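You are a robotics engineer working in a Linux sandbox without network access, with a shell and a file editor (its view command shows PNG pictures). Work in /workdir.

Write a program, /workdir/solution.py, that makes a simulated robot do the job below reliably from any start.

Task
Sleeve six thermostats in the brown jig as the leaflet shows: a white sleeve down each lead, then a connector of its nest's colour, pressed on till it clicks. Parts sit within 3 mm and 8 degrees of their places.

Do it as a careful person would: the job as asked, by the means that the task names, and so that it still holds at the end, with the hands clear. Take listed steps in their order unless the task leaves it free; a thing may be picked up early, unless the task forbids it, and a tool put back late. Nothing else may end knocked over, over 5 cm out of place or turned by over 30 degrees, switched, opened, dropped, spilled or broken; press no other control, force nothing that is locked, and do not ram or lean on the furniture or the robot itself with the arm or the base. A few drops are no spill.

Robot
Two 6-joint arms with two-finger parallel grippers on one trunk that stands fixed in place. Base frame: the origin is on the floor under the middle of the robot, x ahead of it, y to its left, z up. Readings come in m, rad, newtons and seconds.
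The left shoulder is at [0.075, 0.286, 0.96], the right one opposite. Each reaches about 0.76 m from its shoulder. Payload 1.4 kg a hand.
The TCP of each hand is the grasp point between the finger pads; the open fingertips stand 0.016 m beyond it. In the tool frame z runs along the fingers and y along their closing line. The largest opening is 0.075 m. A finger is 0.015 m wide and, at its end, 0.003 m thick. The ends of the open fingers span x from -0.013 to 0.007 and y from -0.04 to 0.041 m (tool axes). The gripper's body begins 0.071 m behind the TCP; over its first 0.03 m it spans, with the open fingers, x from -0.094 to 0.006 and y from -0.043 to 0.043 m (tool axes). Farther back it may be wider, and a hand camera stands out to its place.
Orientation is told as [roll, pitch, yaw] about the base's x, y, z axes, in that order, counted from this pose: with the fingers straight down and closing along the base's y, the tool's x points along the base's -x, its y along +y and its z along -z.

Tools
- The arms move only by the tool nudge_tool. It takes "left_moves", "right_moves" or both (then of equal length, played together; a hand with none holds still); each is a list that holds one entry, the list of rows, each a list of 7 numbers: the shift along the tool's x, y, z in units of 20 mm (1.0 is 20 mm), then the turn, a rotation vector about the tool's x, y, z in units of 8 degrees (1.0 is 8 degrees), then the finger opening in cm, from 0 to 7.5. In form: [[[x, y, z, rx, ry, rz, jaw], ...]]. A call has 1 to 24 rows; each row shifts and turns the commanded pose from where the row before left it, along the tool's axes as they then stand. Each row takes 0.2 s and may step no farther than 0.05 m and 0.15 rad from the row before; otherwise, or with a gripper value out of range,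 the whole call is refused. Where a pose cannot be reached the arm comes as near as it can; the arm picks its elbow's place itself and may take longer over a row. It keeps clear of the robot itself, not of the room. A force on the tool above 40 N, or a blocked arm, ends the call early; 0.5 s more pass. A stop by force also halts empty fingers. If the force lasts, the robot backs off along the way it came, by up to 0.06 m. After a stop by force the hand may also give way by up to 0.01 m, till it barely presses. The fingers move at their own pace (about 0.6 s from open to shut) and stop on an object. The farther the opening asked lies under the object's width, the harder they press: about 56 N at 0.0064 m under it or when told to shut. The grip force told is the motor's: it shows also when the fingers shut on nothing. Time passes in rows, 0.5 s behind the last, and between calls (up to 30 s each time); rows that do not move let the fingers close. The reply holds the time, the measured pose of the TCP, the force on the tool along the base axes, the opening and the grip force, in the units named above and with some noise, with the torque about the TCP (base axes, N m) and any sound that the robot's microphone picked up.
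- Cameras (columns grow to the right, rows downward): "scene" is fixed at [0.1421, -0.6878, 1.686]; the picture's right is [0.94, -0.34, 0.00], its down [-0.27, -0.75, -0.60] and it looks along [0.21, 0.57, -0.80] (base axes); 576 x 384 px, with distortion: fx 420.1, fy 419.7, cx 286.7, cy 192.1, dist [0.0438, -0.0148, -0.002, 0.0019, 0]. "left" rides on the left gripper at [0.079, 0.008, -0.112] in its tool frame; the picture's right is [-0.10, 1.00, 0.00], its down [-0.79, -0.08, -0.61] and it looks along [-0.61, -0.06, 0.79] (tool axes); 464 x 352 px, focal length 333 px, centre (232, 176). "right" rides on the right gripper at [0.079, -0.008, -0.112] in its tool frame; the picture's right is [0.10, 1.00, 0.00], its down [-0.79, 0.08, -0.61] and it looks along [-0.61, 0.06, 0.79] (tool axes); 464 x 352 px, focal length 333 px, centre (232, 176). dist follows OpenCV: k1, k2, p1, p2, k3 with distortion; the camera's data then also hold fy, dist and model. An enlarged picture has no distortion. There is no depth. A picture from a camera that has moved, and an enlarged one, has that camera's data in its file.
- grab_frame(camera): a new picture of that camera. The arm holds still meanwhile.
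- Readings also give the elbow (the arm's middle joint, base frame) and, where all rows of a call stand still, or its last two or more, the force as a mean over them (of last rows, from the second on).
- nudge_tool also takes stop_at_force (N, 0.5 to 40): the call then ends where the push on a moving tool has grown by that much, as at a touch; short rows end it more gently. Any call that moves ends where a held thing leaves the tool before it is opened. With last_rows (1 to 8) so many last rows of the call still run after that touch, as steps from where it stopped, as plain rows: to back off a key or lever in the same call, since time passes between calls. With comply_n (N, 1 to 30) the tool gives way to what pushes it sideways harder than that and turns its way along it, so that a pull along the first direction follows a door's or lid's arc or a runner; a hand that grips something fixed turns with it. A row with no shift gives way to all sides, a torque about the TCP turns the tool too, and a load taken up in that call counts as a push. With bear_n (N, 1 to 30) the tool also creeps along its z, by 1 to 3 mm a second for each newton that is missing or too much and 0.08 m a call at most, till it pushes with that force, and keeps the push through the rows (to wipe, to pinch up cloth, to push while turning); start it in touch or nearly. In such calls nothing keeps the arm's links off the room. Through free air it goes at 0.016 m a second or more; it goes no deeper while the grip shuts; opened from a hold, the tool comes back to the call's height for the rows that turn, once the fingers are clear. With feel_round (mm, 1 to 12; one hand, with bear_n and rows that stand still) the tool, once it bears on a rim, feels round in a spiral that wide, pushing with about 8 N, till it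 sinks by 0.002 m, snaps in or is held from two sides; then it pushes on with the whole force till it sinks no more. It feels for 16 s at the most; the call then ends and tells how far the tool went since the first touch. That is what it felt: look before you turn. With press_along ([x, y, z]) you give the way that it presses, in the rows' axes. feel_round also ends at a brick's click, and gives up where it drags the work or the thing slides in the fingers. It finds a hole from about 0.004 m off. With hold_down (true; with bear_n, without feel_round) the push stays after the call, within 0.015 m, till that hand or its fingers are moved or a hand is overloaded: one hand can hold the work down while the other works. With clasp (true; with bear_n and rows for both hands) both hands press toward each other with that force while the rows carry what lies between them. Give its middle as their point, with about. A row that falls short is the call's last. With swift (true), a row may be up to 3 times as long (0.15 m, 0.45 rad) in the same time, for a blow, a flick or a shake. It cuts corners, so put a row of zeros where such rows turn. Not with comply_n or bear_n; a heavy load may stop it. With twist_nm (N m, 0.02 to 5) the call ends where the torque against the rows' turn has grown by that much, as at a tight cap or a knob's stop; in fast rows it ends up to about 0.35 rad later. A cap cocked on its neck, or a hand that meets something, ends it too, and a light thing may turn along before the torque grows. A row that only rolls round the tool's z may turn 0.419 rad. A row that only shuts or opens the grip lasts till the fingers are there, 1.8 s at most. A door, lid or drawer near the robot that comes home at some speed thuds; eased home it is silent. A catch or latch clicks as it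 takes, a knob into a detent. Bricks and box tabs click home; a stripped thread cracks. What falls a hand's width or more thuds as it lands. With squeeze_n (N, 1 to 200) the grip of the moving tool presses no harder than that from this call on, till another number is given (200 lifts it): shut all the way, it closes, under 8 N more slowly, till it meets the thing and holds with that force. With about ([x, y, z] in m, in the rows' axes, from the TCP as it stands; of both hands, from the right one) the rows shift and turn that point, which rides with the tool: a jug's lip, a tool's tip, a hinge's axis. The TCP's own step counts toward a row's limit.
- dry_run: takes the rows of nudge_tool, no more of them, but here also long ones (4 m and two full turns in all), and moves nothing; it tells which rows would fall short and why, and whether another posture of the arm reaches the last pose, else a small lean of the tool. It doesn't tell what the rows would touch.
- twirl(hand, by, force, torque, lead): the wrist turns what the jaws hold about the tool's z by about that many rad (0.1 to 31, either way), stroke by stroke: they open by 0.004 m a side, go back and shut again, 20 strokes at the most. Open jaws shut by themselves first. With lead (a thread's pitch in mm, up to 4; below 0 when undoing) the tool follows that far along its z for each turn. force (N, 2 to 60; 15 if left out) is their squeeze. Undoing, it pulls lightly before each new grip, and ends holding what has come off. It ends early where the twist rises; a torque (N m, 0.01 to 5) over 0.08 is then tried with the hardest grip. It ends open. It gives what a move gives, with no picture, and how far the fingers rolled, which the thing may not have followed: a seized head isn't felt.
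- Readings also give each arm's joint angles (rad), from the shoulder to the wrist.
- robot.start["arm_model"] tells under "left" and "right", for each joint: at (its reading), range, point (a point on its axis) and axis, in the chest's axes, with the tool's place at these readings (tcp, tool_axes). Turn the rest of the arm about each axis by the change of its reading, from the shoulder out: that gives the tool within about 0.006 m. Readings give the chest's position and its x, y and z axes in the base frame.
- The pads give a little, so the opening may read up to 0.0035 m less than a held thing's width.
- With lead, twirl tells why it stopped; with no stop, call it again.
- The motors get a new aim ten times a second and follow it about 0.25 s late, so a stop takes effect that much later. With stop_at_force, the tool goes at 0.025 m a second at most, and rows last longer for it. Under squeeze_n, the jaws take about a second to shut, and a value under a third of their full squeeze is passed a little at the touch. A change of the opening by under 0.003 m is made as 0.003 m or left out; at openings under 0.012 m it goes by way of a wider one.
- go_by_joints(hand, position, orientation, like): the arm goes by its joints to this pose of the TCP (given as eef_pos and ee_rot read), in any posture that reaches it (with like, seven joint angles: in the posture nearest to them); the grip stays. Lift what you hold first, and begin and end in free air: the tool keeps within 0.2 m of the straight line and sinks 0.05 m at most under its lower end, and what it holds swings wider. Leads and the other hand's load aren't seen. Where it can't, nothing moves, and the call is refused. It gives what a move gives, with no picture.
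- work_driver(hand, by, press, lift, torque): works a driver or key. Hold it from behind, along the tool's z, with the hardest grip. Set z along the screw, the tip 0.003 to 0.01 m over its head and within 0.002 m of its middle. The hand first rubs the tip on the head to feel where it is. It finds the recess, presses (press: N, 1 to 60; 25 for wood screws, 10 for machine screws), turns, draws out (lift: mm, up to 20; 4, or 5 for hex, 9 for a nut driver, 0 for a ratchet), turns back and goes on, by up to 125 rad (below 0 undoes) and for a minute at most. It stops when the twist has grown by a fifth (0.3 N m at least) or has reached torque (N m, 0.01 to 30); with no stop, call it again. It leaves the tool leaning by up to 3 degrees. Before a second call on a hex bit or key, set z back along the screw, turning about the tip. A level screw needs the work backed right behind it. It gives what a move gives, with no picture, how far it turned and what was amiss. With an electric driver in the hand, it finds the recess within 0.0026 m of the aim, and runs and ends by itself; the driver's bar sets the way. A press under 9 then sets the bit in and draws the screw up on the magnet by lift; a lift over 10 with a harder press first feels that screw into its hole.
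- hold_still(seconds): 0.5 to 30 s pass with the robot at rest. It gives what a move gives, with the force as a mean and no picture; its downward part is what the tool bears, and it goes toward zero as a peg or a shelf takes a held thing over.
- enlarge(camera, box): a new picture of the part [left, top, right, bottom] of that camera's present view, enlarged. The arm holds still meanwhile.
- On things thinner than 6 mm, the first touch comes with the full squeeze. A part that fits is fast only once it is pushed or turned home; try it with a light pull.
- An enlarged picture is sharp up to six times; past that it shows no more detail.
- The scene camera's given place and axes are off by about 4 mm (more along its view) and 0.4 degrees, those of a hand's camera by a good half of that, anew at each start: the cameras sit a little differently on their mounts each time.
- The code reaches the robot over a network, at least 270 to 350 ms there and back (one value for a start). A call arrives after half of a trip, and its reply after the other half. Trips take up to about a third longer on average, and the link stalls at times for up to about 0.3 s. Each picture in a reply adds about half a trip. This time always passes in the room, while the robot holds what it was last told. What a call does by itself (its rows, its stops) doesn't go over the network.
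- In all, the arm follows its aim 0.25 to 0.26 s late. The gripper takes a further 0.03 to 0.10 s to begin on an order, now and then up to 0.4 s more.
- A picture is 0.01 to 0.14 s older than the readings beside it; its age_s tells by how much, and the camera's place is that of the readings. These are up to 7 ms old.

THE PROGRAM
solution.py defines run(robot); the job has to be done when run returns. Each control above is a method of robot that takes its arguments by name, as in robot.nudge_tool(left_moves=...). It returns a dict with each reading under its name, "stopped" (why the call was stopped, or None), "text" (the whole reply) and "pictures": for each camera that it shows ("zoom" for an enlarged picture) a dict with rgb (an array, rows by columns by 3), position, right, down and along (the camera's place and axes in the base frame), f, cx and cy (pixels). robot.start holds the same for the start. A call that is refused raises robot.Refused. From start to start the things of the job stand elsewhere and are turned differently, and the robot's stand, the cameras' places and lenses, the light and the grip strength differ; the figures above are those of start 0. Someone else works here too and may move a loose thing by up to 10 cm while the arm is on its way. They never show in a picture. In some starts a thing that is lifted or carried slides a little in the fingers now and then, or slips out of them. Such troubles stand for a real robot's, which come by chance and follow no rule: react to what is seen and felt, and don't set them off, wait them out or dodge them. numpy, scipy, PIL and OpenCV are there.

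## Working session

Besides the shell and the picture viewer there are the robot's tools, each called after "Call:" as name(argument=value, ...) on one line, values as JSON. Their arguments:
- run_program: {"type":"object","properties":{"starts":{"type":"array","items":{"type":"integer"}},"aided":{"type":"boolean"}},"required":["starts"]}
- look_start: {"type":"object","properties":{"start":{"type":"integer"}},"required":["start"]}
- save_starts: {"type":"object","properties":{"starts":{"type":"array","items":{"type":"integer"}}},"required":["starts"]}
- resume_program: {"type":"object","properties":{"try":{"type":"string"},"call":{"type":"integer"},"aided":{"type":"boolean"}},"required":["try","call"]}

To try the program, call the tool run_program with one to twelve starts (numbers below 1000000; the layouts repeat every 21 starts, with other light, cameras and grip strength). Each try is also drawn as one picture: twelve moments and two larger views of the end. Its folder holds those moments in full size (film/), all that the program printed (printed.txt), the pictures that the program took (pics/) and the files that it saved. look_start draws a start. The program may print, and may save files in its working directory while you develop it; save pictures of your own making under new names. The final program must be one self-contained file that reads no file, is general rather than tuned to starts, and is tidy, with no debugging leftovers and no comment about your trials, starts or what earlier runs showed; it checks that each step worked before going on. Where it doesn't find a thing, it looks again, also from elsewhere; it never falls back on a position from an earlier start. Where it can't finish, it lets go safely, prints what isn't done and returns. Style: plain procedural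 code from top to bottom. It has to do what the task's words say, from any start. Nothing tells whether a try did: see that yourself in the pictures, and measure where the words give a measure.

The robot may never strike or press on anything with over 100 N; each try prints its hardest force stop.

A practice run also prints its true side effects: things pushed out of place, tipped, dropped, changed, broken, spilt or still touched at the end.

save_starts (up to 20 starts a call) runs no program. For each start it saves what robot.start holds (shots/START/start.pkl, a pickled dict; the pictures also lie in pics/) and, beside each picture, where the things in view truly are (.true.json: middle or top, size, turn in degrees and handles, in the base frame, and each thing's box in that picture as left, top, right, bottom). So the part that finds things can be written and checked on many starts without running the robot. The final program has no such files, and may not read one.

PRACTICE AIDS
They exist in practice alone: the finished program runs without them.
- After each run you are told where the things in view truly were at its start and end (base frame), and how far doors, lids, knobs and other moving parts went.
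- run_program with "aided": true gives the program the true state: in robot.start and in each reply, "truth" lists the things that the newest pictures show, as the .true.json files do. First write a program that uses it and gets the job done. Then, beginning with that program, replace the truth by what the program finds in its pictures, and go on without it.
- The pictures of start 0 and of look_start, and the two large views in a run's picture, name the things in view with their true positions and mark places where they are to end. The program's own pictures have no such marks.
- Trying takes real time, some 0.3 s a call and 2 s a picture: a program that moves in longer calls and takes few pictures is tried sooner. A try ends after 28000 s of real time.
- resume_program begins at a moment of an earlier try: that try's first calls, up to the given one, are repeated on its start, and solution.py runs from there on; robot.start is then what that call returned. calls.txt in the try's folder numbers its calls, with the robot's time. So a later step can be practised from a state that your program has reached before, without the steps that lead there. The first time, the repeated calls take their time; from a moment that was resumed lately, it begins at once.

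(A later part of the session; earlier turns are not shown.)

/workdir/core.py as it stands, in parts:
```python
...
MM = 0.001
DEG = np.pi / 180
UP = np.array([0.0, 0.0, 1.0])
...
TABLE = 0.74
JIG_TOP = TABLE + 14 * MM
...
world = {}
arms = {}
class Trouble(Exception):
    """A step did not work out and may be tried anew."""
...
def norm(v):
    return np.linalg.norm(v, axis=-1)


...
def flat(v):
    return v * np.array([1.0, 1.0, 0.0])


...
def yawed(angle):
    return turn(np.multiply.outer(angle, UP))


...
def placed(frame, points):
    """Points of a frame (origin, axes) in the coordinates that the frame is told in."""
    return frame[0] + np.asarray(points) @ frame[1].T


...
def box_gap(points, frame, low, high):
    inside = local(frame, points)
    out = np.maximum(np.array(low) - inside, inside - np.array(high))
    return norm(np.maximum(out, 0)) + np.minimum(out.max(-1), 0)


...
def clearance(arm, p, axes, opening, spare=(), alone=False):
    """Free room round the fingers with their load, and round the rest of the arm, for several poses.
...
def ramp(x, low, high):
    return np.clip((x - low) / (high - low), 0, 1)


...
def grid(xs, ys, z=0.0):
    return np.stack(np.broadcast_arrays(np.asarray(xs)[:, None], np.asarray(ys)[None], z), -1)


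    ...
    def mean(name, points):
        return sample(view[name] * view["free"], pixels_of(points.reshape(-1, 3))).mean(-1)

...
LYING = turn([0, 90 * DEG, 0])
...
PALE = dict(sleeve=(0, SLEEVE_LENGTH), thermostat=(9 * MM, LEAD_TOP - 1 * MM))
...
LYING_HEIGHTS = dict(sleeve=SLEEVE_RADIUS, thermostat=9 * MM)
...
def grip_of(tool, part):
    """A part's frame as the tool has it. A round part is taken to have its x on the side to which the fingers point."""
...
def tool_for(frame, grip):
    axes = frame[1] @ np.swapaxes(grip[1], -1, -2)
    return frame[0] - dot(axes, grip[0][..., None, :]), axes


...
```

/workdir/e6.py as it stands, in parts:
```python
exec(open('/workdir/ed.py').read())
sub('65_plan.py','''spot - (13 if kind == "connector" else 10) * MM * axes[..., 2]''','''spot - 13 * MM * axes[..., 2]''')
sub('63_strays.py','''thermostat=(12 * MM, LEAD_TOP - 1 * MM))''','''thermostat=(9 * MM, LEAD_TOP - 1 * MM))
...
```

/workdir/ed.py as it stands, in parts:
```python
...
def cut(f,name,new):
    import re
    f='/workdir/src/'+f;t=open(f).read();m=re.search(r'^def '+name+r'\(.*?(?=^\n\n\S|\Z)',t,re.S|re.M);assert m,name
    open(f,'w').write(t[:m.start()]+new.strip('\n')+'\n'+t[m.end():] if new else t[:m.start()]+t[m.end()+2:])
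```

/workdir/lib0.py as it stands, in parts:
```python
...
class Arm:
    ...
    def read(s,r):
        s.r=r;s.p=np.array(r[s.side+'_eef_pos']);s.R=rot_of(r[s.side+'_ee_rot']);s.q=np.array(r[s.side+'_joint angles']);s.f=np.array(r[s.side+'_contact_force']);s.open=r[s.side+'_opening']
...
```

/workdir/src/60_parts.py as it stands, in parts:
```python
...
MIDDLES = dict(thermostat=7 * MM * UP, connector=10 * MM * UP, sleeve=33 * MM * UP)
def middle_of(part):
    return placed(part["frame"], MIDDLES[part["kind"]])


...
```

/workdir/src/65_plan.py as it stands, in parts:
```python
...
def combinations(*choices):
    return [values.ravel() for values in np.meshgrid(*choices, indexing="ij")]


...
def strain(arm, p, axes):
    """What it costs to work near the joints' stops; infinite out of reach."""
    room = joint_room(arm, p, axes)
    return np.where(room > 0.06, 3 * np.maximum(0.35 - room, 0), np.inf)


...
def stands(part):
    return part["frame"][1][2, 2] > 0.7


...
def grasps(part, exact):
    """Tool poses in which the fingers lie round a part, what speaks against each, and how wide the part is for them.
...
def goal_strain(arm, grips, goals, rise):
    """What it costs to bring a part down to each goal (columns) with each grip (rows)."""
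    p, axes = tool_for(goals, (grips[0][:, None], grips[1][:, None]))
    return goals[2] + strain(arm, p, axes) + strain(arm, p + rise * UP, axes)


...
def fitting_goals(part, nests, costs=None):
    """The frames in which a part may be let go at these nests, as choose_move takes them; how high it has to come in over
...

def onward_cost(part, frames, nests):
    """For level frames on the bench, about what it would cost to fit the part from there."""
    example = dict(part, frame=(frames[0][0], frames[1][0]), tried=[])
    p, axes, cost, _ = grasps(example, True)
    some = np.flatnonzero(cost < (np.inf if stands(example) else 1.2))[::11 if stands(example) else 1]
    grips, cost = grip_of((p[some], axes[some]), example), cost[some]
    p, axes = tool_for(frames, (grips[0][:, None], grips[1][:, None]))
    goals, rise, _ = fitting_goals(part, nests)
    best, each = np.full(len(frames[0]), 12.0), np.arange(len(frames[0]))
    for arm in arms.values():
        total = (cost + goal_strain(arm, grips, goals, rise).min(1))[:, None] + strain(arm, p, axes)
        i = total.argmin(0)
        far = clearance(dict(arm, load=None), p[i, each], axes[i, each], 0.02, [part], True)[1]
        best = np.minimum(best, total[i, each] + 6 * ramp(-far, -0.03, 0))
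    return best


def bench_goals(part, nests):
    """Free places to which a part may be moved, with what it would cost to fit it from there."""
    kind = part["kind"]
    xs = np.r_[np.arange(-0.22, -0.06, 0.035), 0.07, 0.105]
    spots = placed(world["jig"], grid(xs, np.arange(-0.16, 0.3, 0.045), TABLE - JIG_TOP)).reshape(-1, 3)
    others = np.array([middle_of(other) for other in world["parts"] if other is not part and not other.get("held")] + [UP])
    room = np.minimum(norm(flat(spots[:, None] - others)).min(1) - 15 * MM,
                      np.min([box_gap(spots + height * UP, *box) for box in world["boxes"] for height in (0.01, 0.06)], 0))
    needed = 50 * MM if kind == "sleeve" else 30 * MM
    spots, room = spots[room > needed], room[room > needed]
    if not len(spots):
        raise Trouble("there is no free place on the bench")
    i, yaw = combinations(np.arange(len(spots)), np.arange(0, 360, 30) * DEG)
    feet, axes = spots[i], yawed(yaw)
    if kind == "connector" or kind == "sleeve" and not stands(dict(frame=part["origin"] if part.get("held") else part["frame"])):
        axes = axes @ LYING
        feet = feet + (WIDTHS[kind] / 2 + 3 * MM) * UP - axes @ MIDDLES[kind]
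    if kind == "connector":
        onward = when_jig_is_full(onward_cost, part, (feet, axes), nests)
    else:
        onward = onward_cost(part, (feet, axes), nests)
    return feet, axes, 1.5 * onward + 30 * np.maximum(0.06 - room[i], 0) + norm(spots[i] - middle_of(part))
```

```bash
cd /workdir && cat src/70_handle.py src/63_strays.py
```

```text
# ---------------------------------------------------------------- handling

RODS = dict(thermostat=[((0, 0, 9), (0, 0, 93), 2.5), ((-11, 4.5, 4.5), (11, 4.5, 4.5), 4.5), ((-11, -4.5, 4.5), (11, -4.5, 4.5), 4.5)],
            sleeve=[((0, 0, 2), (0, 0, 64), 2.5)],
            connector=[((0, 0, 3.5), (0, 0, 16), 4.5), ((0, 0, 16), (0, 0, 24), 2.2)])


def rods_of(part):
    return [(*placed(part["frame"], np.array([a, b]) * MM), radius * MM) for a, b, radius in RODS[part["kind"]]]


def grip_of(tool, part):
    """A part's frame as the tool has it. A round part is taken to have its x on the side to which the fingers point."""
    inverse = np.swapaxes(tool[1], -1, -2)
    axes = inverse @ part["frame"][1]
    if part["kind"] != "thermostat":
        y = unit(np.cross(axes[..., 2], (1e-3, 0, 1)))
        axes = np.stack([np.cross(y, axes[..., 2]), y, axes[..., 2]], -1)
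    return dot((part["frame"][0] - tool[0])[..., None, :], inverse), axes


def tool_for(frame, grip):
    axes = frame[1] @ np.swapaxes(grip[1], -1, -2)
    return frame[0] - dot(axes, grip[0][..., None, :]), axes


def carried(tool, grip):
    return placed(tool, grip[0]), tool[1] @ grip[1]


def note_grip(arm, part, grip):
    part["held"], part["grip"] = arm["side"], grip
    arm["load"] = np.array([(*point, radius) for a, b, radius in rods_of(dict(part, frame=grip))
                            for point in np.linspace(a, b, int(norm(b - a) / (4 * MM)) + 2)])


def settle(arm, p, axes, within=0.5 * MM, about=None, tries=6):
    """Bring the hand exactly to a nearby pose, against the friction of the joints."""
    about = p if about is None else about
    for _ in range(tries):
        here = tool_pose(arm)
        spin = turn_of(axes @ here[1].T)
        point = placed(here, local((p, axes), about))
        if norm(about - point) < within and norm(spin) < 0.7 * DEG:
            return True
        gain = 0.9 if norm(about - point) > 3 * MM else 0.6
        if step(arm, gain * (about - point), gain * spin * (norm(spin) > 0.5 * DEG), point, rest=1)["stopped"]:
            raise Trouble("the %s hand met something" % arm["side"])
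    return False


def lower(arm, point, goal, drop, pace=1.5 * MM):
    """Lower the hand by drop, keeping a point of it over the goal. Tells whether it came to bear on something.

    A soft posture shows that by lagging behind its command, a stiff one by the force.
    """
    first, lag, forces = placed(tool_pose(arm), point)[2], np.inf, [max(arm["force"][2], 2)]
    for _ in range(int(drop / pace) + 8):
        here = placed(tool_pose(arm), point)
        if first - here[2] > drop - 0.4 * MM:
            return False
        down = min(pace, max(drop - first + here[2], 1 * MM))
        if step(arm, 0.5 * flat(goal - here) - down * UP, rest=1)["stopped"]:
            return True
        behind = arm["reading"][0][2] - arm["aim"][0][2]
        log("   lower", (placed(tool_pose(arm), point) - goal) / MM, behind / MM, arm["force"]) #dbg
        if behind > max(lag, 0.5 * MM) + 3 * MM or arm["force"][2] > max(np.median(forces), 2) + 7:
            return True
        lag = min(lag, behind)
        forces.append(arm["force"][2])
    return True


def ease_off(arm):
    """Take most of the push out of a hand that bears on something."""
    step(arm, arm["reading"][0] - arm["aim"][0], rest=1)


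def wiggle(arm, about, radius, twist):
    """Stir the commanded pose round in a spiral that opens and closes again."""
    p, axes = arm["aim"]
    lever = tool_pose(arm)[0] - about
    poses = []
    for i in range(1, 23):
        size = min(i / 8, 1, (22 - i) / 6)
        spin = yawed(size * twist * np.sin(i * 0.6))
        poses.append((p + size * radius * yawed(i * 0.95)[:, 0] + spin @ lever - lever, spin @ axes))
    return play(arm, poses, 1)


def in_own_view(arm, point):
    return in_picture(camera_of(arm), project(camera_of(arm), point), 25)


def line_up(arm, part, grip, above):
    """Look at a part from just before the grasp and bring the fingers exactly round it."""
    kind, along = part["kind"], 0 if stands(part) else 2
    for _ in range(3):
        before, quality = part["frame"], 0
        if shows_colour(part) and in_own_view(arm, middle_of(part)):
            view = look_closely(arm, middle_of(part), 0.075)
            frame, quality, margin = fit_either_way([unhidden(view, part)], part, across_sight(view, part), 5 * MM)
            if frame[1][:, along] @ before[1][:, along] < 0 and (margin < 0.03 or quality < 0.8) or frame[1][2, 2] < -0.7:
                frame = reversed_frame(dict(part, frame=frame))
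        if quality < 0.55 and kind != "connector":
            spot, axis = placed(before, local(before, tool_for(before, grip)[0])[2] * UP), before[1][:, 2]
            view = look_closely(arm, spot, 0.07)
            radius = SLEEVE_RADIUS if kind == "sleeve" else LEAD_RADIUS
            toward_camera = axis if not stands(part) and grip[1][0, 2] > 0 else -axis
            _, aside, quality = find_rod(view, spot + 20 * MM * toward_camera, spot, radius, 7 * MM, 2 * MM)
            frame = (before[0] + aside * across_view(view, spot, -toward_camera), before[1])
        log("  line up", world.get("shots"), (frame[0] - before[0]) / MM if quality else "", quality) #dbg
        if quality < 0.5:
            raise Trouble("the %s is not between the fingers" % kind)
        part["frame"] = frame
        if frame[1][:, along] @ before[1][:, along] < np.cos(20 * DEG):
            raise Trouble("the %s lies otherwise than was thought" % kind)
        p, axes = tool_for(frame, grip)
        off = norm(flat(p - tool_pose(arm)[0]))
        settle(arm, p + above * UP, axes, 0.8 * MM, tries=3)
        if off < 3.5 * MM:
            return


def grasp(part, move):
    """Close a hand on a part as planned."""
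    arm, grip, (p, axes) = move["arm"], move["grip"], move["pose"]
    part.update(frame=carried((p, axes), grip), tried=part.get("tried", []) + [axes], examined=None)
    arm["jaw"] = move["opening"]
    to_floor = p[2] - support_under(p + 13 * MM * axes[:, 2]) - tip_depth(axes, move["opening"])
    travel(arm, p + (0 if stands(part) else 14 * MM) * UP, axes)
    line_up(arm, part, grip, 0 if stands(part) else 5 * MM)
    if not stands(part):
        p, axes = tool_for(part["frame"], grip)
        if lower(arm, np.zeros(3), p, tool_pose(arm)[0][2] - p[2] + (5 * MM if to_floor < 2 * MM else 0)):
            # What the fingertips have touched tells how far along the line of sight the part truly is.
            sight = unit(middle_of(part) - camera_of(arm)["pose"][0])
            higher = tool_pose(arm)[0][2] + 0.5 * MM - p[2] + to_floor
            shift = flat(sight) * higher * sight[2] / (0.25 + sight[2] ** 2) + higher * UP
            log("  touch", shift / MM) #dbg
            if higher > 6 * MM:
                raise Trouble("the fingers came down on top of the %s" % part["kind"])
            part["frame"] = (part["frame"][0] + shift, part["frame"][1])
            ease_off(arm)
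            settle(arm, p + shift + 0.3 * MM * UP, axes, 1 * MM, tries=2)
    set_jaw(arm, 0)
    log("shut", part["kind"], arm["opening"] / MM) #dbg
    if not move["width"] - PAD_GIVE < arm["opening"] < move["width"] + 1.5 * MM:
        set_jaw(arm, move["opening"])
        raise Trouble("the fingers did not close on the %s" % part["kind"])
    tool = tool_pose(arm)
    between = placed(part["frame"], local(part["frame"], tool[0])[2] * UP if move["width"] < CONNECTOR_LENGTH else 13 * MM * UP)
    part["frame"] = (part["frame"][0] - local(tool, between)[1] * tool[1][:, 1], part["frame"][1])
    arm["width"], part["origin"] = move["width"], part["frame"]
    note_grip(arm, part, grip_of(tool, part))


def lift(arm, part):
    """Lift a grasped part a little, and see that it has come along and how it sits in the fingers."""
    step(arm, 0.025 * UP, pace=0.004, rest=1)
    lifted = dict(part, frame=carried(tool_pose(arm), part["grip"]))
    if shows_colour(part) and in_own_view(arm, middle_of(lifted)):
        view = unhidden(look_closely(arm, middle_of(lifted), 0.09), part)
        frame, quality = fit_part([view], lifted, across_sight(view, lifted))
        log("  held", view["n"], (frame[0] - lifted["frame"][0]) / MM, quality) #dbg
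        if quality > 0.6:
            part["frame"] = frame
            note_grip(arm, part, grip_of(tool_pose(arm), part))
        elif part["kind"] == "thermostat" and fit_part([view], part, across_sight(view, part), 5 * MM)[1] > 0.65:
            step(arm, -0.022 * UP, pace=0.004, rest=1)
            let_go(arm, part, part["frame"])
            raise Trouble("the thermostat did not come along")


def let_go(arm, part, frame):
    """Open the fingers as wide as the things round them allow, and rise."""
    part.update(held=None, frame=frame, examined=None, detail=0)
    arm["load"] = None
    p, axes = tool_pose(arm)
    rising = (p + np.outer((3, 15, 35, 60), MM * UP), np.array([axes] * 4))
    set_jaw(arm, max(arm["width"] + np.array([8, 14, 22, 32]) * MM,
                     key=lambda opening: np.minimum(clearance(arm, *rising, opening)[0], 0.012).min() - 0.02 * opening))
    up = way_up(arm, tool_pose(arm), CRUISE)
    if up and way_is_free(arm, up, True):
        follow(arm, up[1:], 10 * MM)


def set_down(arm, part, frame):
    """Put a held part on the bench in this frame."""
    p, axes = tool_for(frame, part["grip"])
    travel(arm, p + 12 * MM * UP, axes)
    settle(arm, p + 6 * MM * UP, axes, 1.2 * MM, tries=3)
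    if lower(arm, part["grip"][0], frame[0], 15 * MM, 2 * MM):
        ease_off(arm)
    part.pop("hole", None)
    let_go(arm, part, frame)


# ---------------------------------------------------------------- sleeves and thermostats that have fallen

# The pale stretch of a part's axis.
PALE = dict(sleeve=(0, SLEEVE_LENGTH), thermostat=(9 * MM, LEAD_TOP - 1 * MM))
# How high the axis of a part is that lies flat.
LYING_HEIGHTS = dict(sleeve=SLEEVE_RADIUS, thermostat=9 * MM)


def pale_ends(part):
    return placed(part["frame"], np.outer(PALE[part["kind"]], UP))


def trace_rod(pale, middle, along, mm):
    """The ends and the width of the pale streak that runs through a pixel; mm is a millimetre in pixels."""
    stations, offsets = np.arange(-100, 100, 0.5) * mm, np.arange(-6, 6.1, 0.2) * mm
    for _ in range(3):
        across = np.array([-along[1], along[0]])
        strip = sample(pale, middle + stations[:, None, None] * along + offsets[:, None] * across)
        core = strip[:, abs(offsets) < 0.9 * mm].max(1)
        runs = ndimage.label(ndimage.binary_closing(core > 0.45 * np.median(core[abs(stations) < 6 * mm]), np.ones(7)))[0]
        run = (runs == runs[len(runs) // 2]) & (runs > 0)
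        if run.sum() < 10:
            return None
        profile = np.median(strip[run], 0)
        hump = ndimage.label(profile > 0.5 * profile[abs(offsets) < 2 * mm].max())[0]
        band = hump == hump[np.argmax(profile * (abs(offsets) < 2 * mm))]
        weights = strip[run] * ndimage.binary_dilation(band, iterations=4) + 1e-6
        slope, offset = np.polyfit(stations[run], weights @ offsets / weights.sum(1), 1)
        ends = middle + np.outer(stations[run][[0, -1]], along + slope * across) + offset * across
        middle, along = ends.mean(0), unit(ends[1] - ends[0])
    return ends, band.sum() * 0.2 * mm


def like_white_tube(view, ends, width, mm):
    """Whether a streak is as long, thick, colourless and bright against both its sides as a sleeve or a lead is."""
    along = unit(ends[1] - ends[0])
    across, line = np.array([-along[1], along[0]]), np.linspace(*ends, 40)[2:-2]
    middle = np.log(np.max([sample(view["rgb"], line + offset * mm * across) for offset in (-0.5, 0, 0.5)], 0) + 15)
    sides = [np.log(sample(view["rgb"], line + way * (width / 2 + 1.2 * mm + 1) * across).min(1) + 15) for way in (-1, 1)]
    contrast = middle.min(1) - np.max(sides, 0)
    length = norm(ends[1] - ends[0])
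    long = length > 55 * mm and np.median(contrast) > 0.33
    plain = length > 30 * mm and width > 1.65 * mm and np.median(contrast) > 0.42 and np.percentile(contrast, 25) > 0.27
    return (long or plain) and width < 8.5 * mm and np.median(np.ptp(middle, axis=1)) < 0.2


def streaks_in(view, known):
    """The ends and the thickness of the pale streaks in a picture that are not those of known parts."""
    mm = MM * view["f"] / norm(on_level(view, np.array(view["rgb"].shape[1::-1]) / 2, TABLE) - view["pose"][0])
    white = cv2.GaussianBlur(view["rgb"].min(2), (0, 0), 0.6)
    ground = cv2.morphologyEx(white, cv2.MORPH_OPEN, cv2.getStructuringElement(cv2.MORPH_ELLIPSE, (2 * int(5 * mm) + 3,) * 2))
    pale = (white - ground) * view["free"]
    pixels = np.argwhere(pale > 25 + 0.3 * ground)[::max(int(mm * mm / 2), 1), ::-1].astype(float)
    angles, found = yawed(np.arange(0, 180, 2) * DEG)[:, :2, :2], []
    for _ in range(40):
        if len(pixels) < 15:
            break
        cells = np.floor(pixels @ angles / (np.array([30, 2.5]) * mm)).astype(int)
        codes, counts = np.unique((np.arange(len(angles))[:, None] * 1000 + cells[..., 0] + 500) * 10000 + cells[..., 1] + 5000, return_counts=True)
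        best = codes[counts.argmax()] // 10000000
        seed = np.all(cells[best] == (codes[counts.argmax()] // 10000 % 1000 - 500, codes[counts.argmax()] % 10000 - 5000), 1)
        rod = trace_rod(pale, pixels[seed].mean(0), angles[best][:, 0], mm)
        pixels = pixels[~seed & (rod is None or rod_gap(pixels, *rod[0], rod[1] / 2 + mm) > 0)]
        if rod and like_white_tube(view, *rod, mm) and not any(is_streak_of(view, rod[0], part) for part in known):
            found.append((rod[0], rod[1] / mm * MM))
    return found


def is_streak_of(view, ends, part):
    if part["kind"] not in PALE or part.get("held"):
        return False
    line = placed(part["frame"], np.outer((-5 * MM, PALE[part["kind"]][1] + 3 * MM), UP))
    return rod_gap(ends, *project(view, line), 7 * MM * pixels_per_metre(view, middle_of(part))).max() < 0


def rod_between(kind, lower, upper):
    """A sleeve or a thermostat that has its upper end here and points away from the lower one."""
    axis = UP if unit(upper - lower)[2] > 0.96 else unit(upper - lower)
    across = unit(np.cross((1e-3, 0, 1), axis))
    frame = (upper - PALE[kind][1] * axis, np.stack([across, np.cross(axis, across), axis], 1))
    return dict(kind=kind, frame=frame, colour="yellow" if kind == "thermostat" else None, detail=0)


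def strays_in(view):
    """What else may be a sleeve or a thermostat in a picture: its ends there, and where they are if it lies flat."""
    found = []
    for pixels, _ in streaks_in(view, world["parts"]):
        ends = np.array([resting_place(view, pixel, 5 * MM) for pixel in pixels])
        if (30 * MM < norm(ends[1] - ends[0]) < 0.2 and in_work_area(ends).all() and local(world["jig"], ends)[:, 1].min() < NEIGHBOUR
                and not behind_something(view["pose"][0], ends.mean(0)) and not behind_an_arm(view, ends.mean(0))):
            found.append(dict(view=view, pixels=pixels, ends=ends))
    return found


def streaks_near(view, ends, part):
    """The streaks of a picture that come near to a line, each with how far it is from that on the whole."""
    line, scale = project(view, np.linspace(*ends, 30)), pixels_per_metre(view, ends.mean(0))
    streaks = streaks_in(view, [other for other in world["parts"] if other is not part])
    gaps = [rod_gap(line, *pixels, 0) / scale for pixels, _ in streaks]
    return [(*streak, gap.mean()) for streak, gap in zip(streaks, gaps) if gap.min() < 20 * MM]


def meeting_points(views, streaks):
    """The two points that show as the ends of two streaks, and how far the pictures disagree on them."""
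    planes = []
    for view, pixels in zip(views, streaks):
        sights = rays(view, pixels)
        normal = unit(np.cross(*sights))
        planes.append([(normal, 0.3 * np.cross(normal, sight)) for sight in sights])
    planes = np.concatenate(planes, 1)
    places = dot(planes, np.repeat([view["pose"][0] for view in views], 2, 0))
    points = np.array([np.linalg.lstsq(rows, values, rcond=None)[0] for rows, values in zip(planes, places)])
    return points, norm(dot(planes, points[:, None]) - places).sum() / 0.3


def case_shows(view, end, outward):
    """How much there is of brass and of edges where a thermostat's case would be if this were the foot of its lead."""
    side = across_view(view, end, outward)
    spots = end + np.linspace(-4, 16, 41)[:, None, None] * MM * outward + np.array([-8, -6, -4, 4, 6, 8])[:, None] * MM * side
    pixels = project(view, spots)
    strip = np.log(sample(cv2.GaussianBlur(view["rgb"], (0, 0), 1), pixels) + 15)
    change = norm(strip[3:] - strip[:-3])
    edges = np.sort((change / (change + 0.15)).mean(1))[-12:].mean()
    brass = ramp(sample(-view["cold"], pixels), 0.25, 0.5) * (sample(view["grey"], pixels) < 170)
    return edges + brass.mean()


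def rod_in_two_views(views, options):
    """The sleeve or thermostat that best explains one of the streaks of each of two pictures; None if none does."""
    best = (np.inf, None, None)
    for first, thick, gap in options[0]:
        for second, thick_too, gap_too in options[1]:
            kind = "sleeve" if thick + thick_too > 7.4 * MM else "thermostat"
            for way in (1, -1):
                ends, miss = meeting_points(views, (first, second[::way]))
                short = PALE[kind][1] - PALE[kind][0] - norm(ends[1] - ends[0])
                doubt = miss + max(0.7 * short, -short) + 0.3 * (gap + gap_too)
                log("    rod", kind, ends.ravel() * 1000, np.array([miss, short, gap, gap_too, thick, thick_too, doubt]) * 1000) #dbg
                rests = ends[:, 2].min() > TABLE - 6 * MM and (ends[:, 2] - support_under(ends)).min() < 22 * MM
                if rests and miss < 12 * MM and -16 * MM < short < 22 * MM and abs(thick - thick_too) < 2 * MM and doubt < best[0]:
                    best = (doubt, kind, ends[np.argsort(ends[:, 2])])
    _, kind, ends = best
    if kind is None:
        return None
    axis, floor = unit(ends[1] - ends[0]), support_under(ends)
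    if axis[2] > 0.7:
        return rod_between(kind, *ends)
    if floor[0] == floor[1] and axis[2] < 0.125 and abs(ends[:, 2].mean() - floor[0] - LYING_HEIGHTS[kind]) < 9 * MM:
        ends = on_level(views[1], project(views[1], ends), floor[0] + LYING_HEIGHTS[kind])
    if kind == "thermostat":
        cases = [sum(case_shows(view, end, way * axis) for view in views) for end, way in zip(ends, (-1, 1))]
        log("    cases", np.array(cases)) #dbg
        return rod_between(kind, *ends[::1 if cases[0] > cases[1] else -1])
    ends = ends[np.argsort(ends[:, 0])]
    return rod_between(kind, ends[0], ends.mean(0) + SLEEVE_LENGTH / 2 * unit(ends[1] - ends[0]))


def find_rod_near(arm, ends, part=None, unlike=()):
    """Look from two sides at a pale streak that is about here. Returns the part that it is, or None."""
    views, options = [], []
    for _ in range(2):
        go_and_look(arm, ends.mean(0), [part], unlike)
        views.append(look_closely(arm, ends.mean(0), 0.2))
        options.append(streaks_near(views[-1], ends, part))
        log("  streaks", views[-1]["n"], len(options[-1])) #dbg
        if not options[-1]:
            return None
        sights = rays(views[-1], min(options[-1], key=lambda streak: streak[2])[0])
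        middle, along = unit(sights.sum(0)), unit(sights[1] - sights[0])
        unlike = list(unlike) + [unit(middle + slope * along) for slope in (-0.7, 0, 0.7)]
    return rod_in_two_views(views, options)


def examine_rod(arm, part):
    """Find exactly how a sleeve or a thermostat lies that has fallen. A sleeve is taken the other way round each time."""
    found = find_rod_near(arm, pale_ends(part), part, sights_to_avoid(part))
    note_sight(part, camera_of(arm))
    if found is None or found["kind"] != part["kind"]:
        doubt_part(part, "does not show where it should")
    part.update(frame=found["frame"], unseen=0, examined=arm["side"])
    if part["kind"] == "sleeve" and not stands(part) and int(part.get("fails", 0)) % 3 == 2:
        part["frame"] = reversed_frame(part)
    log("examined rod", part["kind"], pale_ends(part).ravel() * 1000) #dbg


def follow_streaks(views, kind, checked):
    """Look into the pale streaks of some pictures while a part of this kind is missing or a bit of brass may be a fallen one."""
    strays = sum((strays_in(view) for view in views), [])
    for stray in sorted(strays, key=lambda one: abs(norm(one["ends"][1] - one["ends"][0]) - 75 * MM))[:8]:
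        ends = stray["ends"]
        brass = [part for part in loose(*KINDS) if part.get("colour") == "yellow" and shows_colour(part)
                 and norm(flat(ends - middle_of(part))).min() < 20 * MM]
        new = (all(norm(ends.mean(0) - place) > 20 * MM for place in checked)
               and not any(is_streak_of(stray["view"], stray["pixels"], part) for part in world["parts"]))
        if new and (lacking(kind) or brass and kind == "thermostat"):
            checked.append(ends.mean(0))
            arm = best_eye(ends.mean(0))
            found = find_rod_near(arm, ends)
            log("STRAY", ends.ravel() * 1000, found and (found["kind"], (pale_ends(found).ravel() * 1000).round())) #dbg
            if found:
                for part in loose(*KINDS):
                    if found["kind"] == "thermostat" and part.get("colour") == "yellow" and norm(middle_of(part) - middle_of(found)) < 16 * MM:
                        forget(part)
                take_in(found)
```

```bash
cd /workdir && cat src/00_head.py src/62_survey.py; cat /tmp/t.py; cat x6.py
```

```text
"""Sleeve six thermostats in the brown jig.

The thermostats go into the nests, then a sleeve down each lead, then a connector of the
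nest's colour onto each lead. Lengths are in metres. Places are told in a frame that is
tied to the jig as the scene camera sees it; the arms' readings are corrected to that frame.
"""
import pickle, time, traceback #dbg
import cv2
import numpy as np
from scipy import ndimage
from scipy.spatial.transform import Rotation

MM = 0.001
DEG = np.pi / 180
UP = np.array([0.0, 0.0, 1.0])
TOOL_DOWN = np.diag([-1.0, 1.0, -1.0])
SIDES = ("right", "left")
COLOURS = ("red", "yellow", "blue")
KINDS = ("thermostat", "sleeve", "connector")

TABLE = 0.74
JIG_TOP = TABLE + 14 * MM
NEST_FLOOR = TABLE + 9 * MM
HOLDER_TOP = TABLE + 20 * MM
HOLE_DEPTH = 16 * MM
NEST_Y = (2.5 - np.arange(6)) * 48 * MM
HOLDER_SLEEVES = np.array([(x, y, 0) for x in (22, 66) for y in (42, 0, -42)]) * MM
HOLDER_HOLES = np.array([(x, y, 0) for x in (-24, -66) for y in (42, 0, -42)]) * MM

# What is known of the room and of the two arms; filled in by run.
world = {}
arms = {}


class Trouble(Exception):
    """A step did not work out and may be tried anew."""
def log(*a): #dbg
    print("%6.1f" % world.get("clock", 0), *[np.round(x, 2) if isinstance(x, (float, np.ndarray)) else x for x in a], flush=True) #dbg


# ---------------------------------------------------------------- finding the parts

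# The job lies within this part of the jig's frame; to the left of NEIGHBOUR another job's things begin.
WORK_AREA = np.array([(-0.325, -0.53), (0.39, 0.5)])
NEIGHBOUR = 0.43
LYING = turn([0, 90 * DEG, 0])


def loose(*kinds):
    return [part for part in world["parts"] if part["kind"] in kinds and not part.get("held") and "nest" not in part]


def forget(part):
    world["parts"] = [other for other in world["parts"] if other is not part]
    world["forgotten"].append(part)


def take_in(part):
    """Add a part to the known ones. If it was known at this place before, what went wrong with it then is kept."""
    for old in world["forgotten"]:
        if old["kind"] == part["kind"] and norm(middle_of(old) - middle_of(part)) < 15 * MM and stands(old) == stands(part):
            part.update({key: old[key] for key in ("fails", "hitches", "tried", "sights") if key in old})
    world["parts"].append(part)


def in_work_area(point):
    inside = local(world["jig"], point)[..., :2]
    return np.all((inside > WORK_AREA[0]) & (inside < WORK_AREA[1]), -1)


def behind_something(eye, point):
    """Whether the line of sight to a point passes through the leaflet or the robot's stand."""
    line = point + np.linspace(0.01, 1, 150)[:, None] * (eye - point)
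    return any(box_gap(line, *box).min() < 3 * MM for box in world["screens"])


def resting_place(view, pixel, height):
    """Where a thing is that shows at this pixel and is so high over what it lies on."""
    for level in (HOLDER_TOP, JIG_TOP):
        point = on_level(view, pixel, level + height)
        if support_under(point) == level:
            return point
    return on_level(view, pixel, TABLE + height)


def resting_parts(view, pixel, colour):
    """All the ways in which a part of this colour may rest so that its middle shows at the pixel."""
    yaws = yawed(np.arange(0, 360, 15) * DEG)
    ways = [("connector", CONNECTOR_RADIUS, axes) for axes in yaws[:12] @ LYING] + [("connector", 10 * MM, np.eye(3))]
    if colour == "yellow":
        ways += [("thermostat", 7 * MM, axes) for axes in yaws[:12]]
    return [dict(kind=kind, colour=colour, frame=(resting_place(view, pixel, height) - axes @ MIDDLES[kind], axes))
            for kind, height, axes in ways]


def lead_shows(view, part):
    low, high = (placed(part["frame"], height * UP) for height in (14 * MM, 80 * MM))
    return find_rod(view, low, high, LEAD_RADIUS, 3 * MM, 3 * MM)[2]


def explain(view, pixel, colour, extent):
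    """The parts that make up a patch of colour of about this extent, roughly."""
    guesses = resting_parts(view, pixel, colour)
    patch = cut_patch(view, guesses[0], extent + 8 * MM, 1500)
    if patch is None or patch["level"] < 0.2:
        return []
    weights, found = patch["weights"].copy(), []
    stamps = [paint(patch, guess["kind"], guess["frame"]).astype(np.float32) for guess in guesses]
    anchor = np.clip(project(patch, middle_of(guesses[0])).round(), 0, np.array(weights.shape[::-1]) - 1).astype(int)
    while len(found) < 3 and np.sum(patch["image"] * weights > 0.5) > (90 if found else 30) * (patch["scale"] * MM) ** 2:
        evidence, options = ((2 * patch["image"] - 1) * weights).astype(np.float32), {}
        for guess, stamp in zip(guesses, stamps):
            gain = cv2.filter2D(evidence, -1, stamp, anchor=tuple(anchor.tolist()), borderType=cv2.BORDER_CONSTANT)
            if guess["kind"] == "connector" and stands(guess):
                gain -= 0.1 * stamp.sum()
            if gain.max() > options.get(guess["kind"], dict(gain=-np.inf))["gain"]:
                shift = np.array(np.unravel_index(gain.argmax(), gain.shape)[::-1]) - anchor
                height = middle_of(guess)[2] - support_under(middle_of(guess))
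                middle = resting_place(patch, project(patch, middle_of(guess)) + shift, height)
                frame = (guess["frame"][0] + middle - middle_of(guess), guess["frame"][1])
                options[guess["kind"]] = dict(guess, frame=frame, gain=gain.max(), match=gain.max() / stamp.sum())
        part = options["connector"]
        if colour == "yellow":
            # Brass is a much duller yellow than the connectors' plastic; a thermostat is also larger and has a lead.
            tone = np.percentile(patch["strength"][patch["image"] * weights > 0.25], 90)
            size = np.clip(options["thermostat"]["gain"] / max(part["gain"], 1), 0.5, 1.5)
            lead = lead_shows(view, options["thermostat"])
            if tone - 0.5 * size - 0.15 * (lead > 0.75) < 0.26:
                part = dict(options["thermostat"], lead=lead)
        if part["match"] < 0.3:
            break
        found.append(part)
        cover = paint(patch, part["kind"], part["frame"])
        weights *= cv2.dilate(cover, np.ones((3, 3), np.uint8), iterations=int(1.5 * MM * patch["scale"]) + 1) < 0.3
    return [part for part in found if local(world["jig"], middle_of(part))[1] < NEIGHBOUR or part.get("lead", 0) > 0.6]


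def off_settled_parts(view, colour):
    """Weights that leave out the parts of this colour that are fitted, and the brass of fallen thermostats."""
    free = view["free"].copy()
    for part in world["parts"]:
        if part.get("colour") == colour and not part.get("held") and ("nest" in part or not shows_colour(part)):
            half = (7, 7, 15) if part["kind"] == "connector" else (18, 18, 12)
            blank_out(free, view, placed(part["frame"], MIDDLES[part["kind"]] + block(*((-x, x) for x in half))))
    return free


def parts_in(view, colours=COLOURS):
    """The loose thermostats and connectors that a picture shows."""
    found = []
    for colour in colours:
        free = off_settled_parts(view, colour)
        mask = view[colour] * off_dots(dict(view, free=free), colour) > 0.5
        labels, count = ndimage.label(ndimage.binary_dilation(mask, iterations=2))
        for label in range(1, count + 1):
            pixels = np.argwhere((labels == label) & mask)[:, ::-1]
            point = resting_place(view, pixels.mean(0), 6 * MM)
            scale = pixels_per_metre(view, point)
            if (len(pixels) < 10 or not 40 < len(pixels) / (scale * MM) ** 2 < 900 or not in_work_area(point)
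                    or not in_picture(view, pixels).all() or behind_something(view["pose"][0], point)
                    or unit(view["pose"][0] - point)[2] < 0.4):
                continue
            alone = dict(view, free=free * ((labels == label) | (labels == 0)) * np.maximum(off_steps(view, point), mask))
            found += explain(alone, pixels.mean(0), colour, norm(pixels - pixels.mean(0)).max() / scale)
    return found


def behind_an_arm(view, point):
    balls = np.vstack([balls_of(arm, tool_pose(arm), arm["opening"]) for arm in arms.values() if arm is not view["arm"]])
    return blocked(view["pose"][0], point, balls + [0, 0, 0, 0.02]).any()


def in_plain_view(view, part):
    middle = middle_of(part)
    wide, near = (project(view, middle + grid([-size, 0, size], [-size, 0, size])) for size in (22 * MM, 8 * MM))
    free = off_dots(dict(view, free=off_settled_parts(view, part["colour"])), part["colour"])
    return (in_picture(view, wide).all() and sample(view["free"], wide).min() > 0.5 and sample(free, near).min() > 0.5
            and not hidden(view["pose"][0], middle, [part]).any() and not behind_an_arm(view, middle)
            and pixels_per_metre(view, middle) > 650 and unit(view["pose"][0] - middle)[2] > 0.5)


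def looks_bare(view, part):
    """Whether there is neither the colour of a part where it should be, nor anything that glints."""
    spots = project(view, middle_of(part) + grid(*[np.linspace(-10, 10, 15) * MM] * 2))
    around = project(view, middle_of(part) + edge_ring((0, 0, 0), 25 * MM, 30)[:, 0])
    glint = sample(view["grey"], spots) > 1.5 * np.median(sample(view["grey"], around)) + 10
    return np.mean(glint | (sample(view[part["colour"]], spots) > 0.5)) < 0.06


def update_parts(view):
    """Bring what is known of the loose parts in line with a picture."""
    found = parts_in(view)
    known = [part for part in loose(*KINDS) if shows_colour(part)]
    pairs = [(norm(flat(middle_of(old) - middle_of(new))), i, j) for i, old in enumerate(known) for j, new in enumerate(found)
             if old["colour"] == new["colour"]]
    olds, news = set(range(len(known))), set(range(len(found)))
    for distance, i, j in sorted(pairs):
        if i in olds and j in news and distance < 20 * MM:
            olds.remove(i)
            news.remove(j)
            old, detail = known[i], pixels_per_metre(view, middle_of(known[i]))
            if detail > old["detail"] or (distance > 8 * MM and view["arm"] and in_plain_view(view, old)):
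                old.update(found[j], detail=detail, examined=None)
    for i in olds:
        if in_plain_view(view, known[i]) and looks_bare(view, known[i]):
            log("gone", known[i]["kind"], known[i]["colour"], middle_of(known[i]) * 1000) #dbg
            forget(known[i])
    for j in news:
        take_in(dict(found[j], detail=pixels_per_metre(view, middle_of(found[j]))))


def survey():
    """Look over the whole bench with the scene camera, piece by piece. Returns the pictures."""
    for arm in arms.values():
        park(arm)
    whole = camera_of(None)
    places = placed(world["jig"], grid(*(np.arange(low, high, 0.03) for low, high in WORK_AREA.T), TABLE - JIG_TOP)).reshape(-1, 3)
    pixels = project(whole, places)
    open_ = in_picture(whole, pixels, 8) & [not behind_something(whole["pose"][0], place) for place in places]
    covers = np.all(abs(pixels[:, None] - pixels) < np.array(whole["rgb"].shape[1::-1]) / 6 - 12, -1)
    views = []
    while (covers & open_).sum(1).max() > 3:
        best = (covers & open_).sum(1).argmax()
        views.append(look(None, places[best], 3))
        update_parts(views[-1])
        open_ &= ~covers[best]
    return views


def best_eye(target, spare=(), unlike=(), elevation=70 * DEG):
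    """The arm that gets a view of a place best."""
    return min(arms.values(), key=lambda arm: (view_for(arm, target, spare, unlike, elevation=elevation) or [99])[0]
               + 4 * norm(target - arm["base"]))


def go_and_look(arm, target, spare=(), unlike=(), margin=0.015, elevation=70 * DEG):
    """Bring a hand's camera over a place and take in what it shows. Returns the picture."""
    arm["jaw"] = max(arm["jaw"], 0.03)
    choice = view_for(arm, target, spare, unlike, margin, elevation)
    if choice is None:
        raise Trouble("the %s hand cannot look there" % arm["side"])
    travel(arm, *choice[1])
    view = look(arm)
    locate_camera(view, 2 * DEG if len(arm["sightings"]) > 1 else 4 * DEG if arm["sightings"] else 7 * DEG)
    if arm["sightings"]:
        update_parts(view)
    return view


def reversed_frame(part):
    foot, axes = part["frame"]
    if part["kind"] == "thermostat":
        return foot, axes @ yawed(np.pi)
    return 2 * middle_of(part) - foot, axes @ turn([0, np.pi, 0])


def pin_shows(view, frame):
    """How much the place of a connector's pin stands out from what lies beside it (0 to 1)."""
    line = placed(frame, np.linspace(22, 24.5, 6)[:, None] * MM * UP)
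    side = across_view(view, line[0], frame[1][:, 2])
    left, middle, right = (np.log(sample(view["rgb"], project(view, line[:, None] + np.array(offsets)[:, None] * MM * side)) + 15)
                           for offsets in ((-4, -3.5, -3), (-1, 0, 1), (3, 3.5, 4)))
    return ramp(np.minimum(norm(middle - left), norm(middle - right)).mean(), 0.1, 0.7)


def fit_either_way(views, part, ways, reach=3 * MM):
    """Fit a part both ways round. Returns the better frame, how well it fits, and by how much it is better."""
    fits = [fit_part(views, part, ways, reach)]
    fits.append(fit_part(views, dict(part, frame=reversed_frame(dict(part, frame=fits[0][0]))), ways, 2 * MM))
    scores = [quality + (part["kind"] == "connector") * 0.15 * np.mean([pin_shows(view, frame) for view in views])
              for frame, quality in fits]
    log("  either", [view["n"] for view in views], part["kind"], np.array([f[1] for f in fits]), np.array(scores)) #dbg
    return *fits[int(scores[1] > scores[0])], abs(scores[1] - scores[0])


def doubt_part(part, complaint):
    """Give up on a look at a part; the second time in a row, give up on its being there."""
    part["unseen"] = part.get("unseen", 0) + 1
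    if part["unseen"] > 1:
        forget(part)
    raise Trouble("a %s %s" % (part["kind"], complaint))


def sights_to_avoid(part):
    return part.get("sights", [])[-2:] if part.get("fails", 0) + part.get("hitches", 0) > 1 else []


def note_sight(part, view):
    part["sights"] = part.get("sights", []) + [unit(middle_of(part) - view["pose"][0])]


def close_up(arm, part, unlike):
    """An enlarged picture of a loose part from above, and the part as it roughly shows there."""
    note_sight(part, go_and_look(arm, middle_of(part), [part], unlike))
    if not any(part is other for other in world["parts"]):
        raise Trouble("a %s is no longer where it was" % part["kind"])
    view = look_closely(arm, middle_of(part), 0.1)
    found = [other for other in parts_in(view, [part["colour"]]) if norm(middle_of(other) - middle_of(part)) < 25 * MM]
    if not found:
        doubt_part(part, "does not show where it should")
    return view, min(found, key=lambda other: norm(middle_of(other) - middle_of(part)))


def near_a_step(point):
    return any(box_gap(point, frame, low, np.add(high, 0.1 * UP)) < 15 * MM for frame, low, high in world["supports"])


def examine(arm, part):
    """Find exactly how a loose thermostat or connector lies."""
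    view, rough = close_up(arm, part, sights_to_avoid(part))
    views, ways = [view], ON_LEVEL
    sights = [unit(middle_of(rough) - view["pose"][0])]
    if rough["kind"] == "connector" and not stands(rough) and near_a_step(middle_of(rough)):
        second, other = close_up(arm, part, sights)
        sights.append(unit(middle_of(other) - second["pose"][0]))
        squares = [np.eye(3) - np.outer(sight, sight) for sight in sights]
        middle = np.linalg.solve(sum(squares), squares[0] @ view["pose"][0] + squares[1] @ second["pose"][0])
        if support_under(middle) == JIG_TOP and middle[2] > TABLE + 9 * MM:
            views = [view, second]
            ways = freedom(5 * MM * np.eye(3), 0.2 * rough["frame"][1].T[:2])
        else:
            level = HOLDER_TOP if middle[2] > TABLE + 15 * MM else TABLE
            middle = on_level(view, project(view, middle_of(rough)), level + CONNECTOR_RADIUS)
        rough["frame"] = (rough["frame"][0] + middle - middle_of(rough), rough["frame"][1])
    frame, quality, _ = fit_either_way([unhidden(one, part) for one in views], rough, ways)
    part.update(kind=rough["kind"], frame=frame, detail=pixels_per_metre(view, frame[0]))
    log("examined", part["kind"], part["colour"], middle_of(part) * 1000, heading(frame[1][:, 0 if stands(part) else 2]) / DEG, frame[1][2, 2], quality) #dbg
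    if quality < 0.55:
        doubt_part(part, "could not be made out")
    part.update(unseen=0, examined=arm["side"])


def examine_holder(arm, sleeve):
    """Find the holder anew as this hand's camera has it, and with it the sleeves that stand in it."""
    holder = world["holder"]
    go_and_look(arm, holder[0], loose("sleeve"), sights_to_avoid(sleeve))
    view = look_closely(arm, holder[0], 0.24)
    note_sight(sleeve, view)
    x, share = fit_level(view, HOLDER_EDGES, np.r_[holder[0][:2], heading(holder[1][:, 0])], HOLDER_TOP, (16, 8, 4, 2, 2))
    log("holder", view["n"], (x[:2] - holder[0][:2]) / MM, share) #dbg
    if share > 0.4:
        holder = level_frame(x, HOLDER_TOP)
    for part in loose("sleeve"):
        if "hole" in part:
            part["frame"] = (placed(holder, part["hole"] - HOLE_DEPTH * UP), holder[1])
    sleeve["examined"] = arm["side"]
exec(open('/workdir/dv.py').read())
def state(run,n):
    w,a=pickle.load(open(f'/workdir/runs/{run}/end.pkl','rb'));arms.update(a);load(run,n)
state('037_start0',131)
for p in loose('thermostat'):print(middle_of(p)*1000,stands(p),p.get('fails'),p['frame'][1].round(2).tolist())
part=[p for p in loose('thermostat') if not stands(p)][0]
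p,axes,cost,width=grasps(part,False)
goals=bench_goals(part,nests_for(part));print(len(goals[2]),np.sort(goals[2])[:5])
grips=grip_of((p,axes),part)
for side in SIDES:
    a=arms[side];st=cost+strain(a,p,axes)+strain(a,p+0.025*UP,axes)
    some=free_grasps(a,part,p,axes,st,width)
    g=goal_strain(a,(grips[0][some],grips[1][some]),goals,0.02)
    print(side,len(p),np.isfinite(st).sum(),len(some),np.isfinite(g).sum(),np.isfinite(g).any(1).sum())
    tot=st[some,None]+g;o=np.argsort(tot.ravel())
    import collections;C=collections.Counter()
    for k in o[:1500:5]:
        i,j=np.unravel_index(k,tot.shape);i=some[i]
        c1=crowding(dict(a,load=None),p[i],axes[i],width[i]+0.011,[part],(2,6,25,55,90))
        there=tool_for((goals[0][j],goals[1][j]),(grips[0][i],grips[1][i]))
        c2=crowding(dict(a,load=None),*there,0.016,[part],(2,6,30,60,90))
        C[(round(local(part['frame'],p[i])[2]*100),round(pitch_of(there[1])/DEG/15)*15,bool(np.isfinite(c1)),bool(np.isfinite(c2)))]+=1
    print(C.most_common(12))
m=choose_move(part,goals,0.02,False);print(m and m['cost'])
def job(robot):
    wake_up(Wrap(robot,robot.start))
    steps = [(calibrate_hand, arm) for arm in arms.values()] + [(find_bench,), (survey,)] + [(true_up, arm) for arm in arms.values()]
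    for one in steps:attempt(*one)
    do_job();any(attempt(stand_back) for _ in range(4));report()
real_travel=travel;DROPS={'thermostat':[2,5],'sleeve':[2,5],'connector':[3]};COUNT={}
real_fit=fit
def fit(part,nests,costs):
    kind=part['kind'];COUNT[kind]=COUNT.get(kind,0)+1
    if COUNT[kind] in DROPS[kind]:
        arm=arms[part['held']];rng=np.random.default_rng(int(world['clock']))
        move=plan_fitting(part,nests,costs)
        way=move and find_way(arm,move['over'])
        if way:
            poses=way[0][:max(2,int(len(way[0])*rng.uniform(0.3,0.9)))]
            follow(arm,poses,0.01)
        load=arm['load'];arm['load']=None;set_jaw(arm,0.03);world['robot'].hold_still(seconds=1)
        log('DROPPED ON PURPOSE',kind,carried(tool_pose(arm),part['grip'])[0]*1000)
        raise Trouble('dropped')
    real_fit(part,nests,costs)
def run(robot):
    pickle.dump(robot.start,open('start.pkl','wb'))
    guarded(robot,lambda:job(robot))
```

```bash
cd /workdir && cp -r src src_bak5 && cat > /tmp/e.py <<'EOF'
exec(open('/workdir/ed.py').read())
cut('65_plan.py','onward_cost','''def onward_cost(part, frames, nests):
    """For level frames on the bench, about what it would cost to fit the part from there."""
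    example = dict(part, frame=(frames[0][0], frames[1][0]), tried=[])
    fallen = part["kind"] == "thermostat" and not stands(example)
    p, axes, cost, _ = grasps(example, not fallen)
    if fallen:
        # It can be stood up by a hand that leans toward its case.
        some = np.flatnonzero((axes[:, :, 2] @ example["frame"][1][:, 2] < -0.55) & (cost < 2))
    else:
        some = np.flatnonzero(cost < (np.inf if stands(example) else 1.2))[::11 if stands(example) else 1]
    grips, cost = grip_of((p[some], axes[some]), example), cost[some]
    p, axes = tool_for(frames, (grips[0][:, None], grips[1][:, None]))
    goals, rise, _ = fitting_goals(part, nests)
    best, each = np.full(len(frames[0]), 12.0), np.arange(len(frames[0]))
    for arm in arms.values():
        total = (cost + (5 if fallen else goal_strain(arm, grips, goals, rise).min(1)))[:, None] + strain(arm, p, axes)
        i = total.argmin(0)
        far = clearance(dict(arm, load=None), p[i, each], axes[i, each], 0.02, [part], True)[1]
        best = np.minimum(best, total[i, each] + 6 * ramp(-far, -0.03, 0))
    return best
''')
cut('65_plan.py','bench_goals','''def bench_goals(part, nests):
    """Free places to which a part may be moved, with what it would cost to fit it from there.

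    A fallen thermostat is stood up, or else laid so that it can be.
    """
    kind, fallen = part["kind"], not stands(dict(frame=part["origin"] if part.get("held") else part["frame"]))
    xs = np.r_[np.arange(-0.22, -0.06, 0.035), 0.07, 0.105]
    spots = placed(world["jig"], grid(xs, np.arange(-0.16, 0.3, 0.045), TABLE - JIG_TOP)).reshape(-1, 3)
    others = np.array([middle_of(other) for other in world["parts"] if other is not part and not other.get("held")] + [UP])
    room = np.minimum(norm(flat(spots[:, None] - others)).min(1) - 15 * MM,
                      np.min([box_gap(spots + height * UP, *box) for box in world["boxes"] for height in (0.01, 0.06)], 0))
    goals = []
    for lying in {kind == "connector" or fallen, kind == "connector" or fallen and kind == "sleeve"}:
        reach = np.mean(PALE[kind]) if lying and kind in PALE else MIDDLES[kind][2]
        i, yaw = combinations(np.flatnonzero(room > 18 * MM + reach), np.arange(0, 360, 30) * DEG)
        feet, axes = spots[i], yawed(yaw)
        if lying:
            axes = axes @ LYING @ yawed(90 * DEG)
            feet = feet + (LYING_HEIGHTS[kind] + 3 * MM) * UP - reach * axes[..., 2]
        if len(i):
            onward = (when_jig_is_full if kind == "connector" else call)(onward_cost, part, (feet, axes), nests)
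            goals.append((feet, axes, 1.5 * onward + 30 * np.maximum(0.06 - room[i], 0) + norm(spots[i] - middle_of(part))))
    if not goals:
        raise Trouble("there is no free place on the bench")
    return tuple(map(np.concatenate, zip(*goals)))
''')
EOF
cat ed.py; grep -n "MIDDLES\b" src/60_parts.py | head -3; grep -n "WIDTHS =" src/*; sed -n 1,40p src/60_parts.py
```

```text
def sub(f,a,b,n=1):
    f='/workdir/src/'+f;t=open(f).read();assert t.count(a)>=1,(f,a)
    assert n==0 or t.count(a)==1,('ambiguous',f,a)
    open(f,'w').write(t.replace(a,b))
def cut(f,name,new):
    import re
    f='/workdir/src/'+f;t=open(f).read();m=re.search(r'^def '+name+r'\(.*?(?=^\n\n\S|\Z)',t,re.S|re.M);assert m,name
    open(f,'w').write(t[:m.start()]+new.strip('\n')+'\n'+t[m.end():] if new else t[:m.start()]+t[m.end()+2:])
35:MIDDLES = dict(thermostat=7 * MM * UP, connector=10 * MM * UP, sleeve=33 * MM * UP)
39:    return placed(part["frame"], MIDDLES[part["kind"]])
src/60_parts.py:34:WIDTHS = dict(thermostat=2 * LEAD_RADIUS, sleeve=2 * SLEEVE_RADIUS, connector=2 * CONNECTOR_RADIUS)


# ---------------------------------------------------------------- the parts in pictures

def block(x, y, z):
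    return np.array([(a, b, c) for a in x for b in y for c in z]) * MM


def spindle(profile, x=0, y=0):
    """Points round a turned shape, given as pairs of height and radius in mm."""
    return np.vstack([edge_ring((x, y, z), radius, 16)[:, 0] for z, radius in profile]) * MM


# A thermostat's frame lies amid its foot, x toward the grey screw. A connector's or a sleeve's lies in its lower
# end, z along it. Shapes are convex solids in drawing order: points, whether they have the part's colour, and
# for those that can hide the rest, the side from which they do.
LEAD_TOP, LEAD_RADIUS = 94 * MM, 1.2 * MM
SLEEVE_LENGTH, SLEEVE_RADIUS = 66 * MM, 2.5 * MM
CONNECTOR_LENGTH, CONNECTOR_RADIUS = 26 * MM, 4.5 * MM
SLEEVE_FOOT, CONNECTOR_DEPTH = 9 * MM, 12 * MM
SHAPES = dict(
    thermostat=[(block((-13, 13), (-6.5, 6.5), (5.5, 7)), 1, None),
                (block((-8, 4), (6.3, 7.6), (5, 8)), 1, None),
                (block((-2, 10), (-7.6, -6.3), (5, 8)), 1, None),
                (block((-14, -13), (-4.7, 4.7), (2, 7)), 1, None),
                (spindle([(7, 2), (8.5, 2)], 6, -1), 0, None),
                (spindle([(10, 1.2), (94, 1.2)]), 0, None),
                (block((-15, 15), (8.3, 9), (0, 9)), 0, (0, 1, 0)),
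                (block((-15, 15), (-9, -8.3), (0, 9)), 0, (0, -1, 0)),
                (block((14.3, 15), (-9, 9), (0, 9)), 0, (1, 0, 0))],
    connector=[(spindle([(0, 4.5), (17, 4.5), (20, 3.5)]), 1, None),
               (spindle([(20, 2), (24.5, 2), (26, 1.1)]), 0, (0, 0, 1))])
BALL = spindle([(-1, 0), (-0.7, 0.7), (0, 1), (0.7, 0.7), (1, 0)]) / MM
WIDTHS = dict(thermostat=2 * LEAD_RADIUS, sleeve=2 * SLEEVE_RADIUS, connector=2 * CONNECTOR_RADIUS)
MIDDLES = dict(thermostat=7 * MM * UP, connector=10 * MM * UP, sleeve=33 * MM * UP)


def middle_of(part):
    return placed(part["frame"], MIDDLES[part["kind"]])
```

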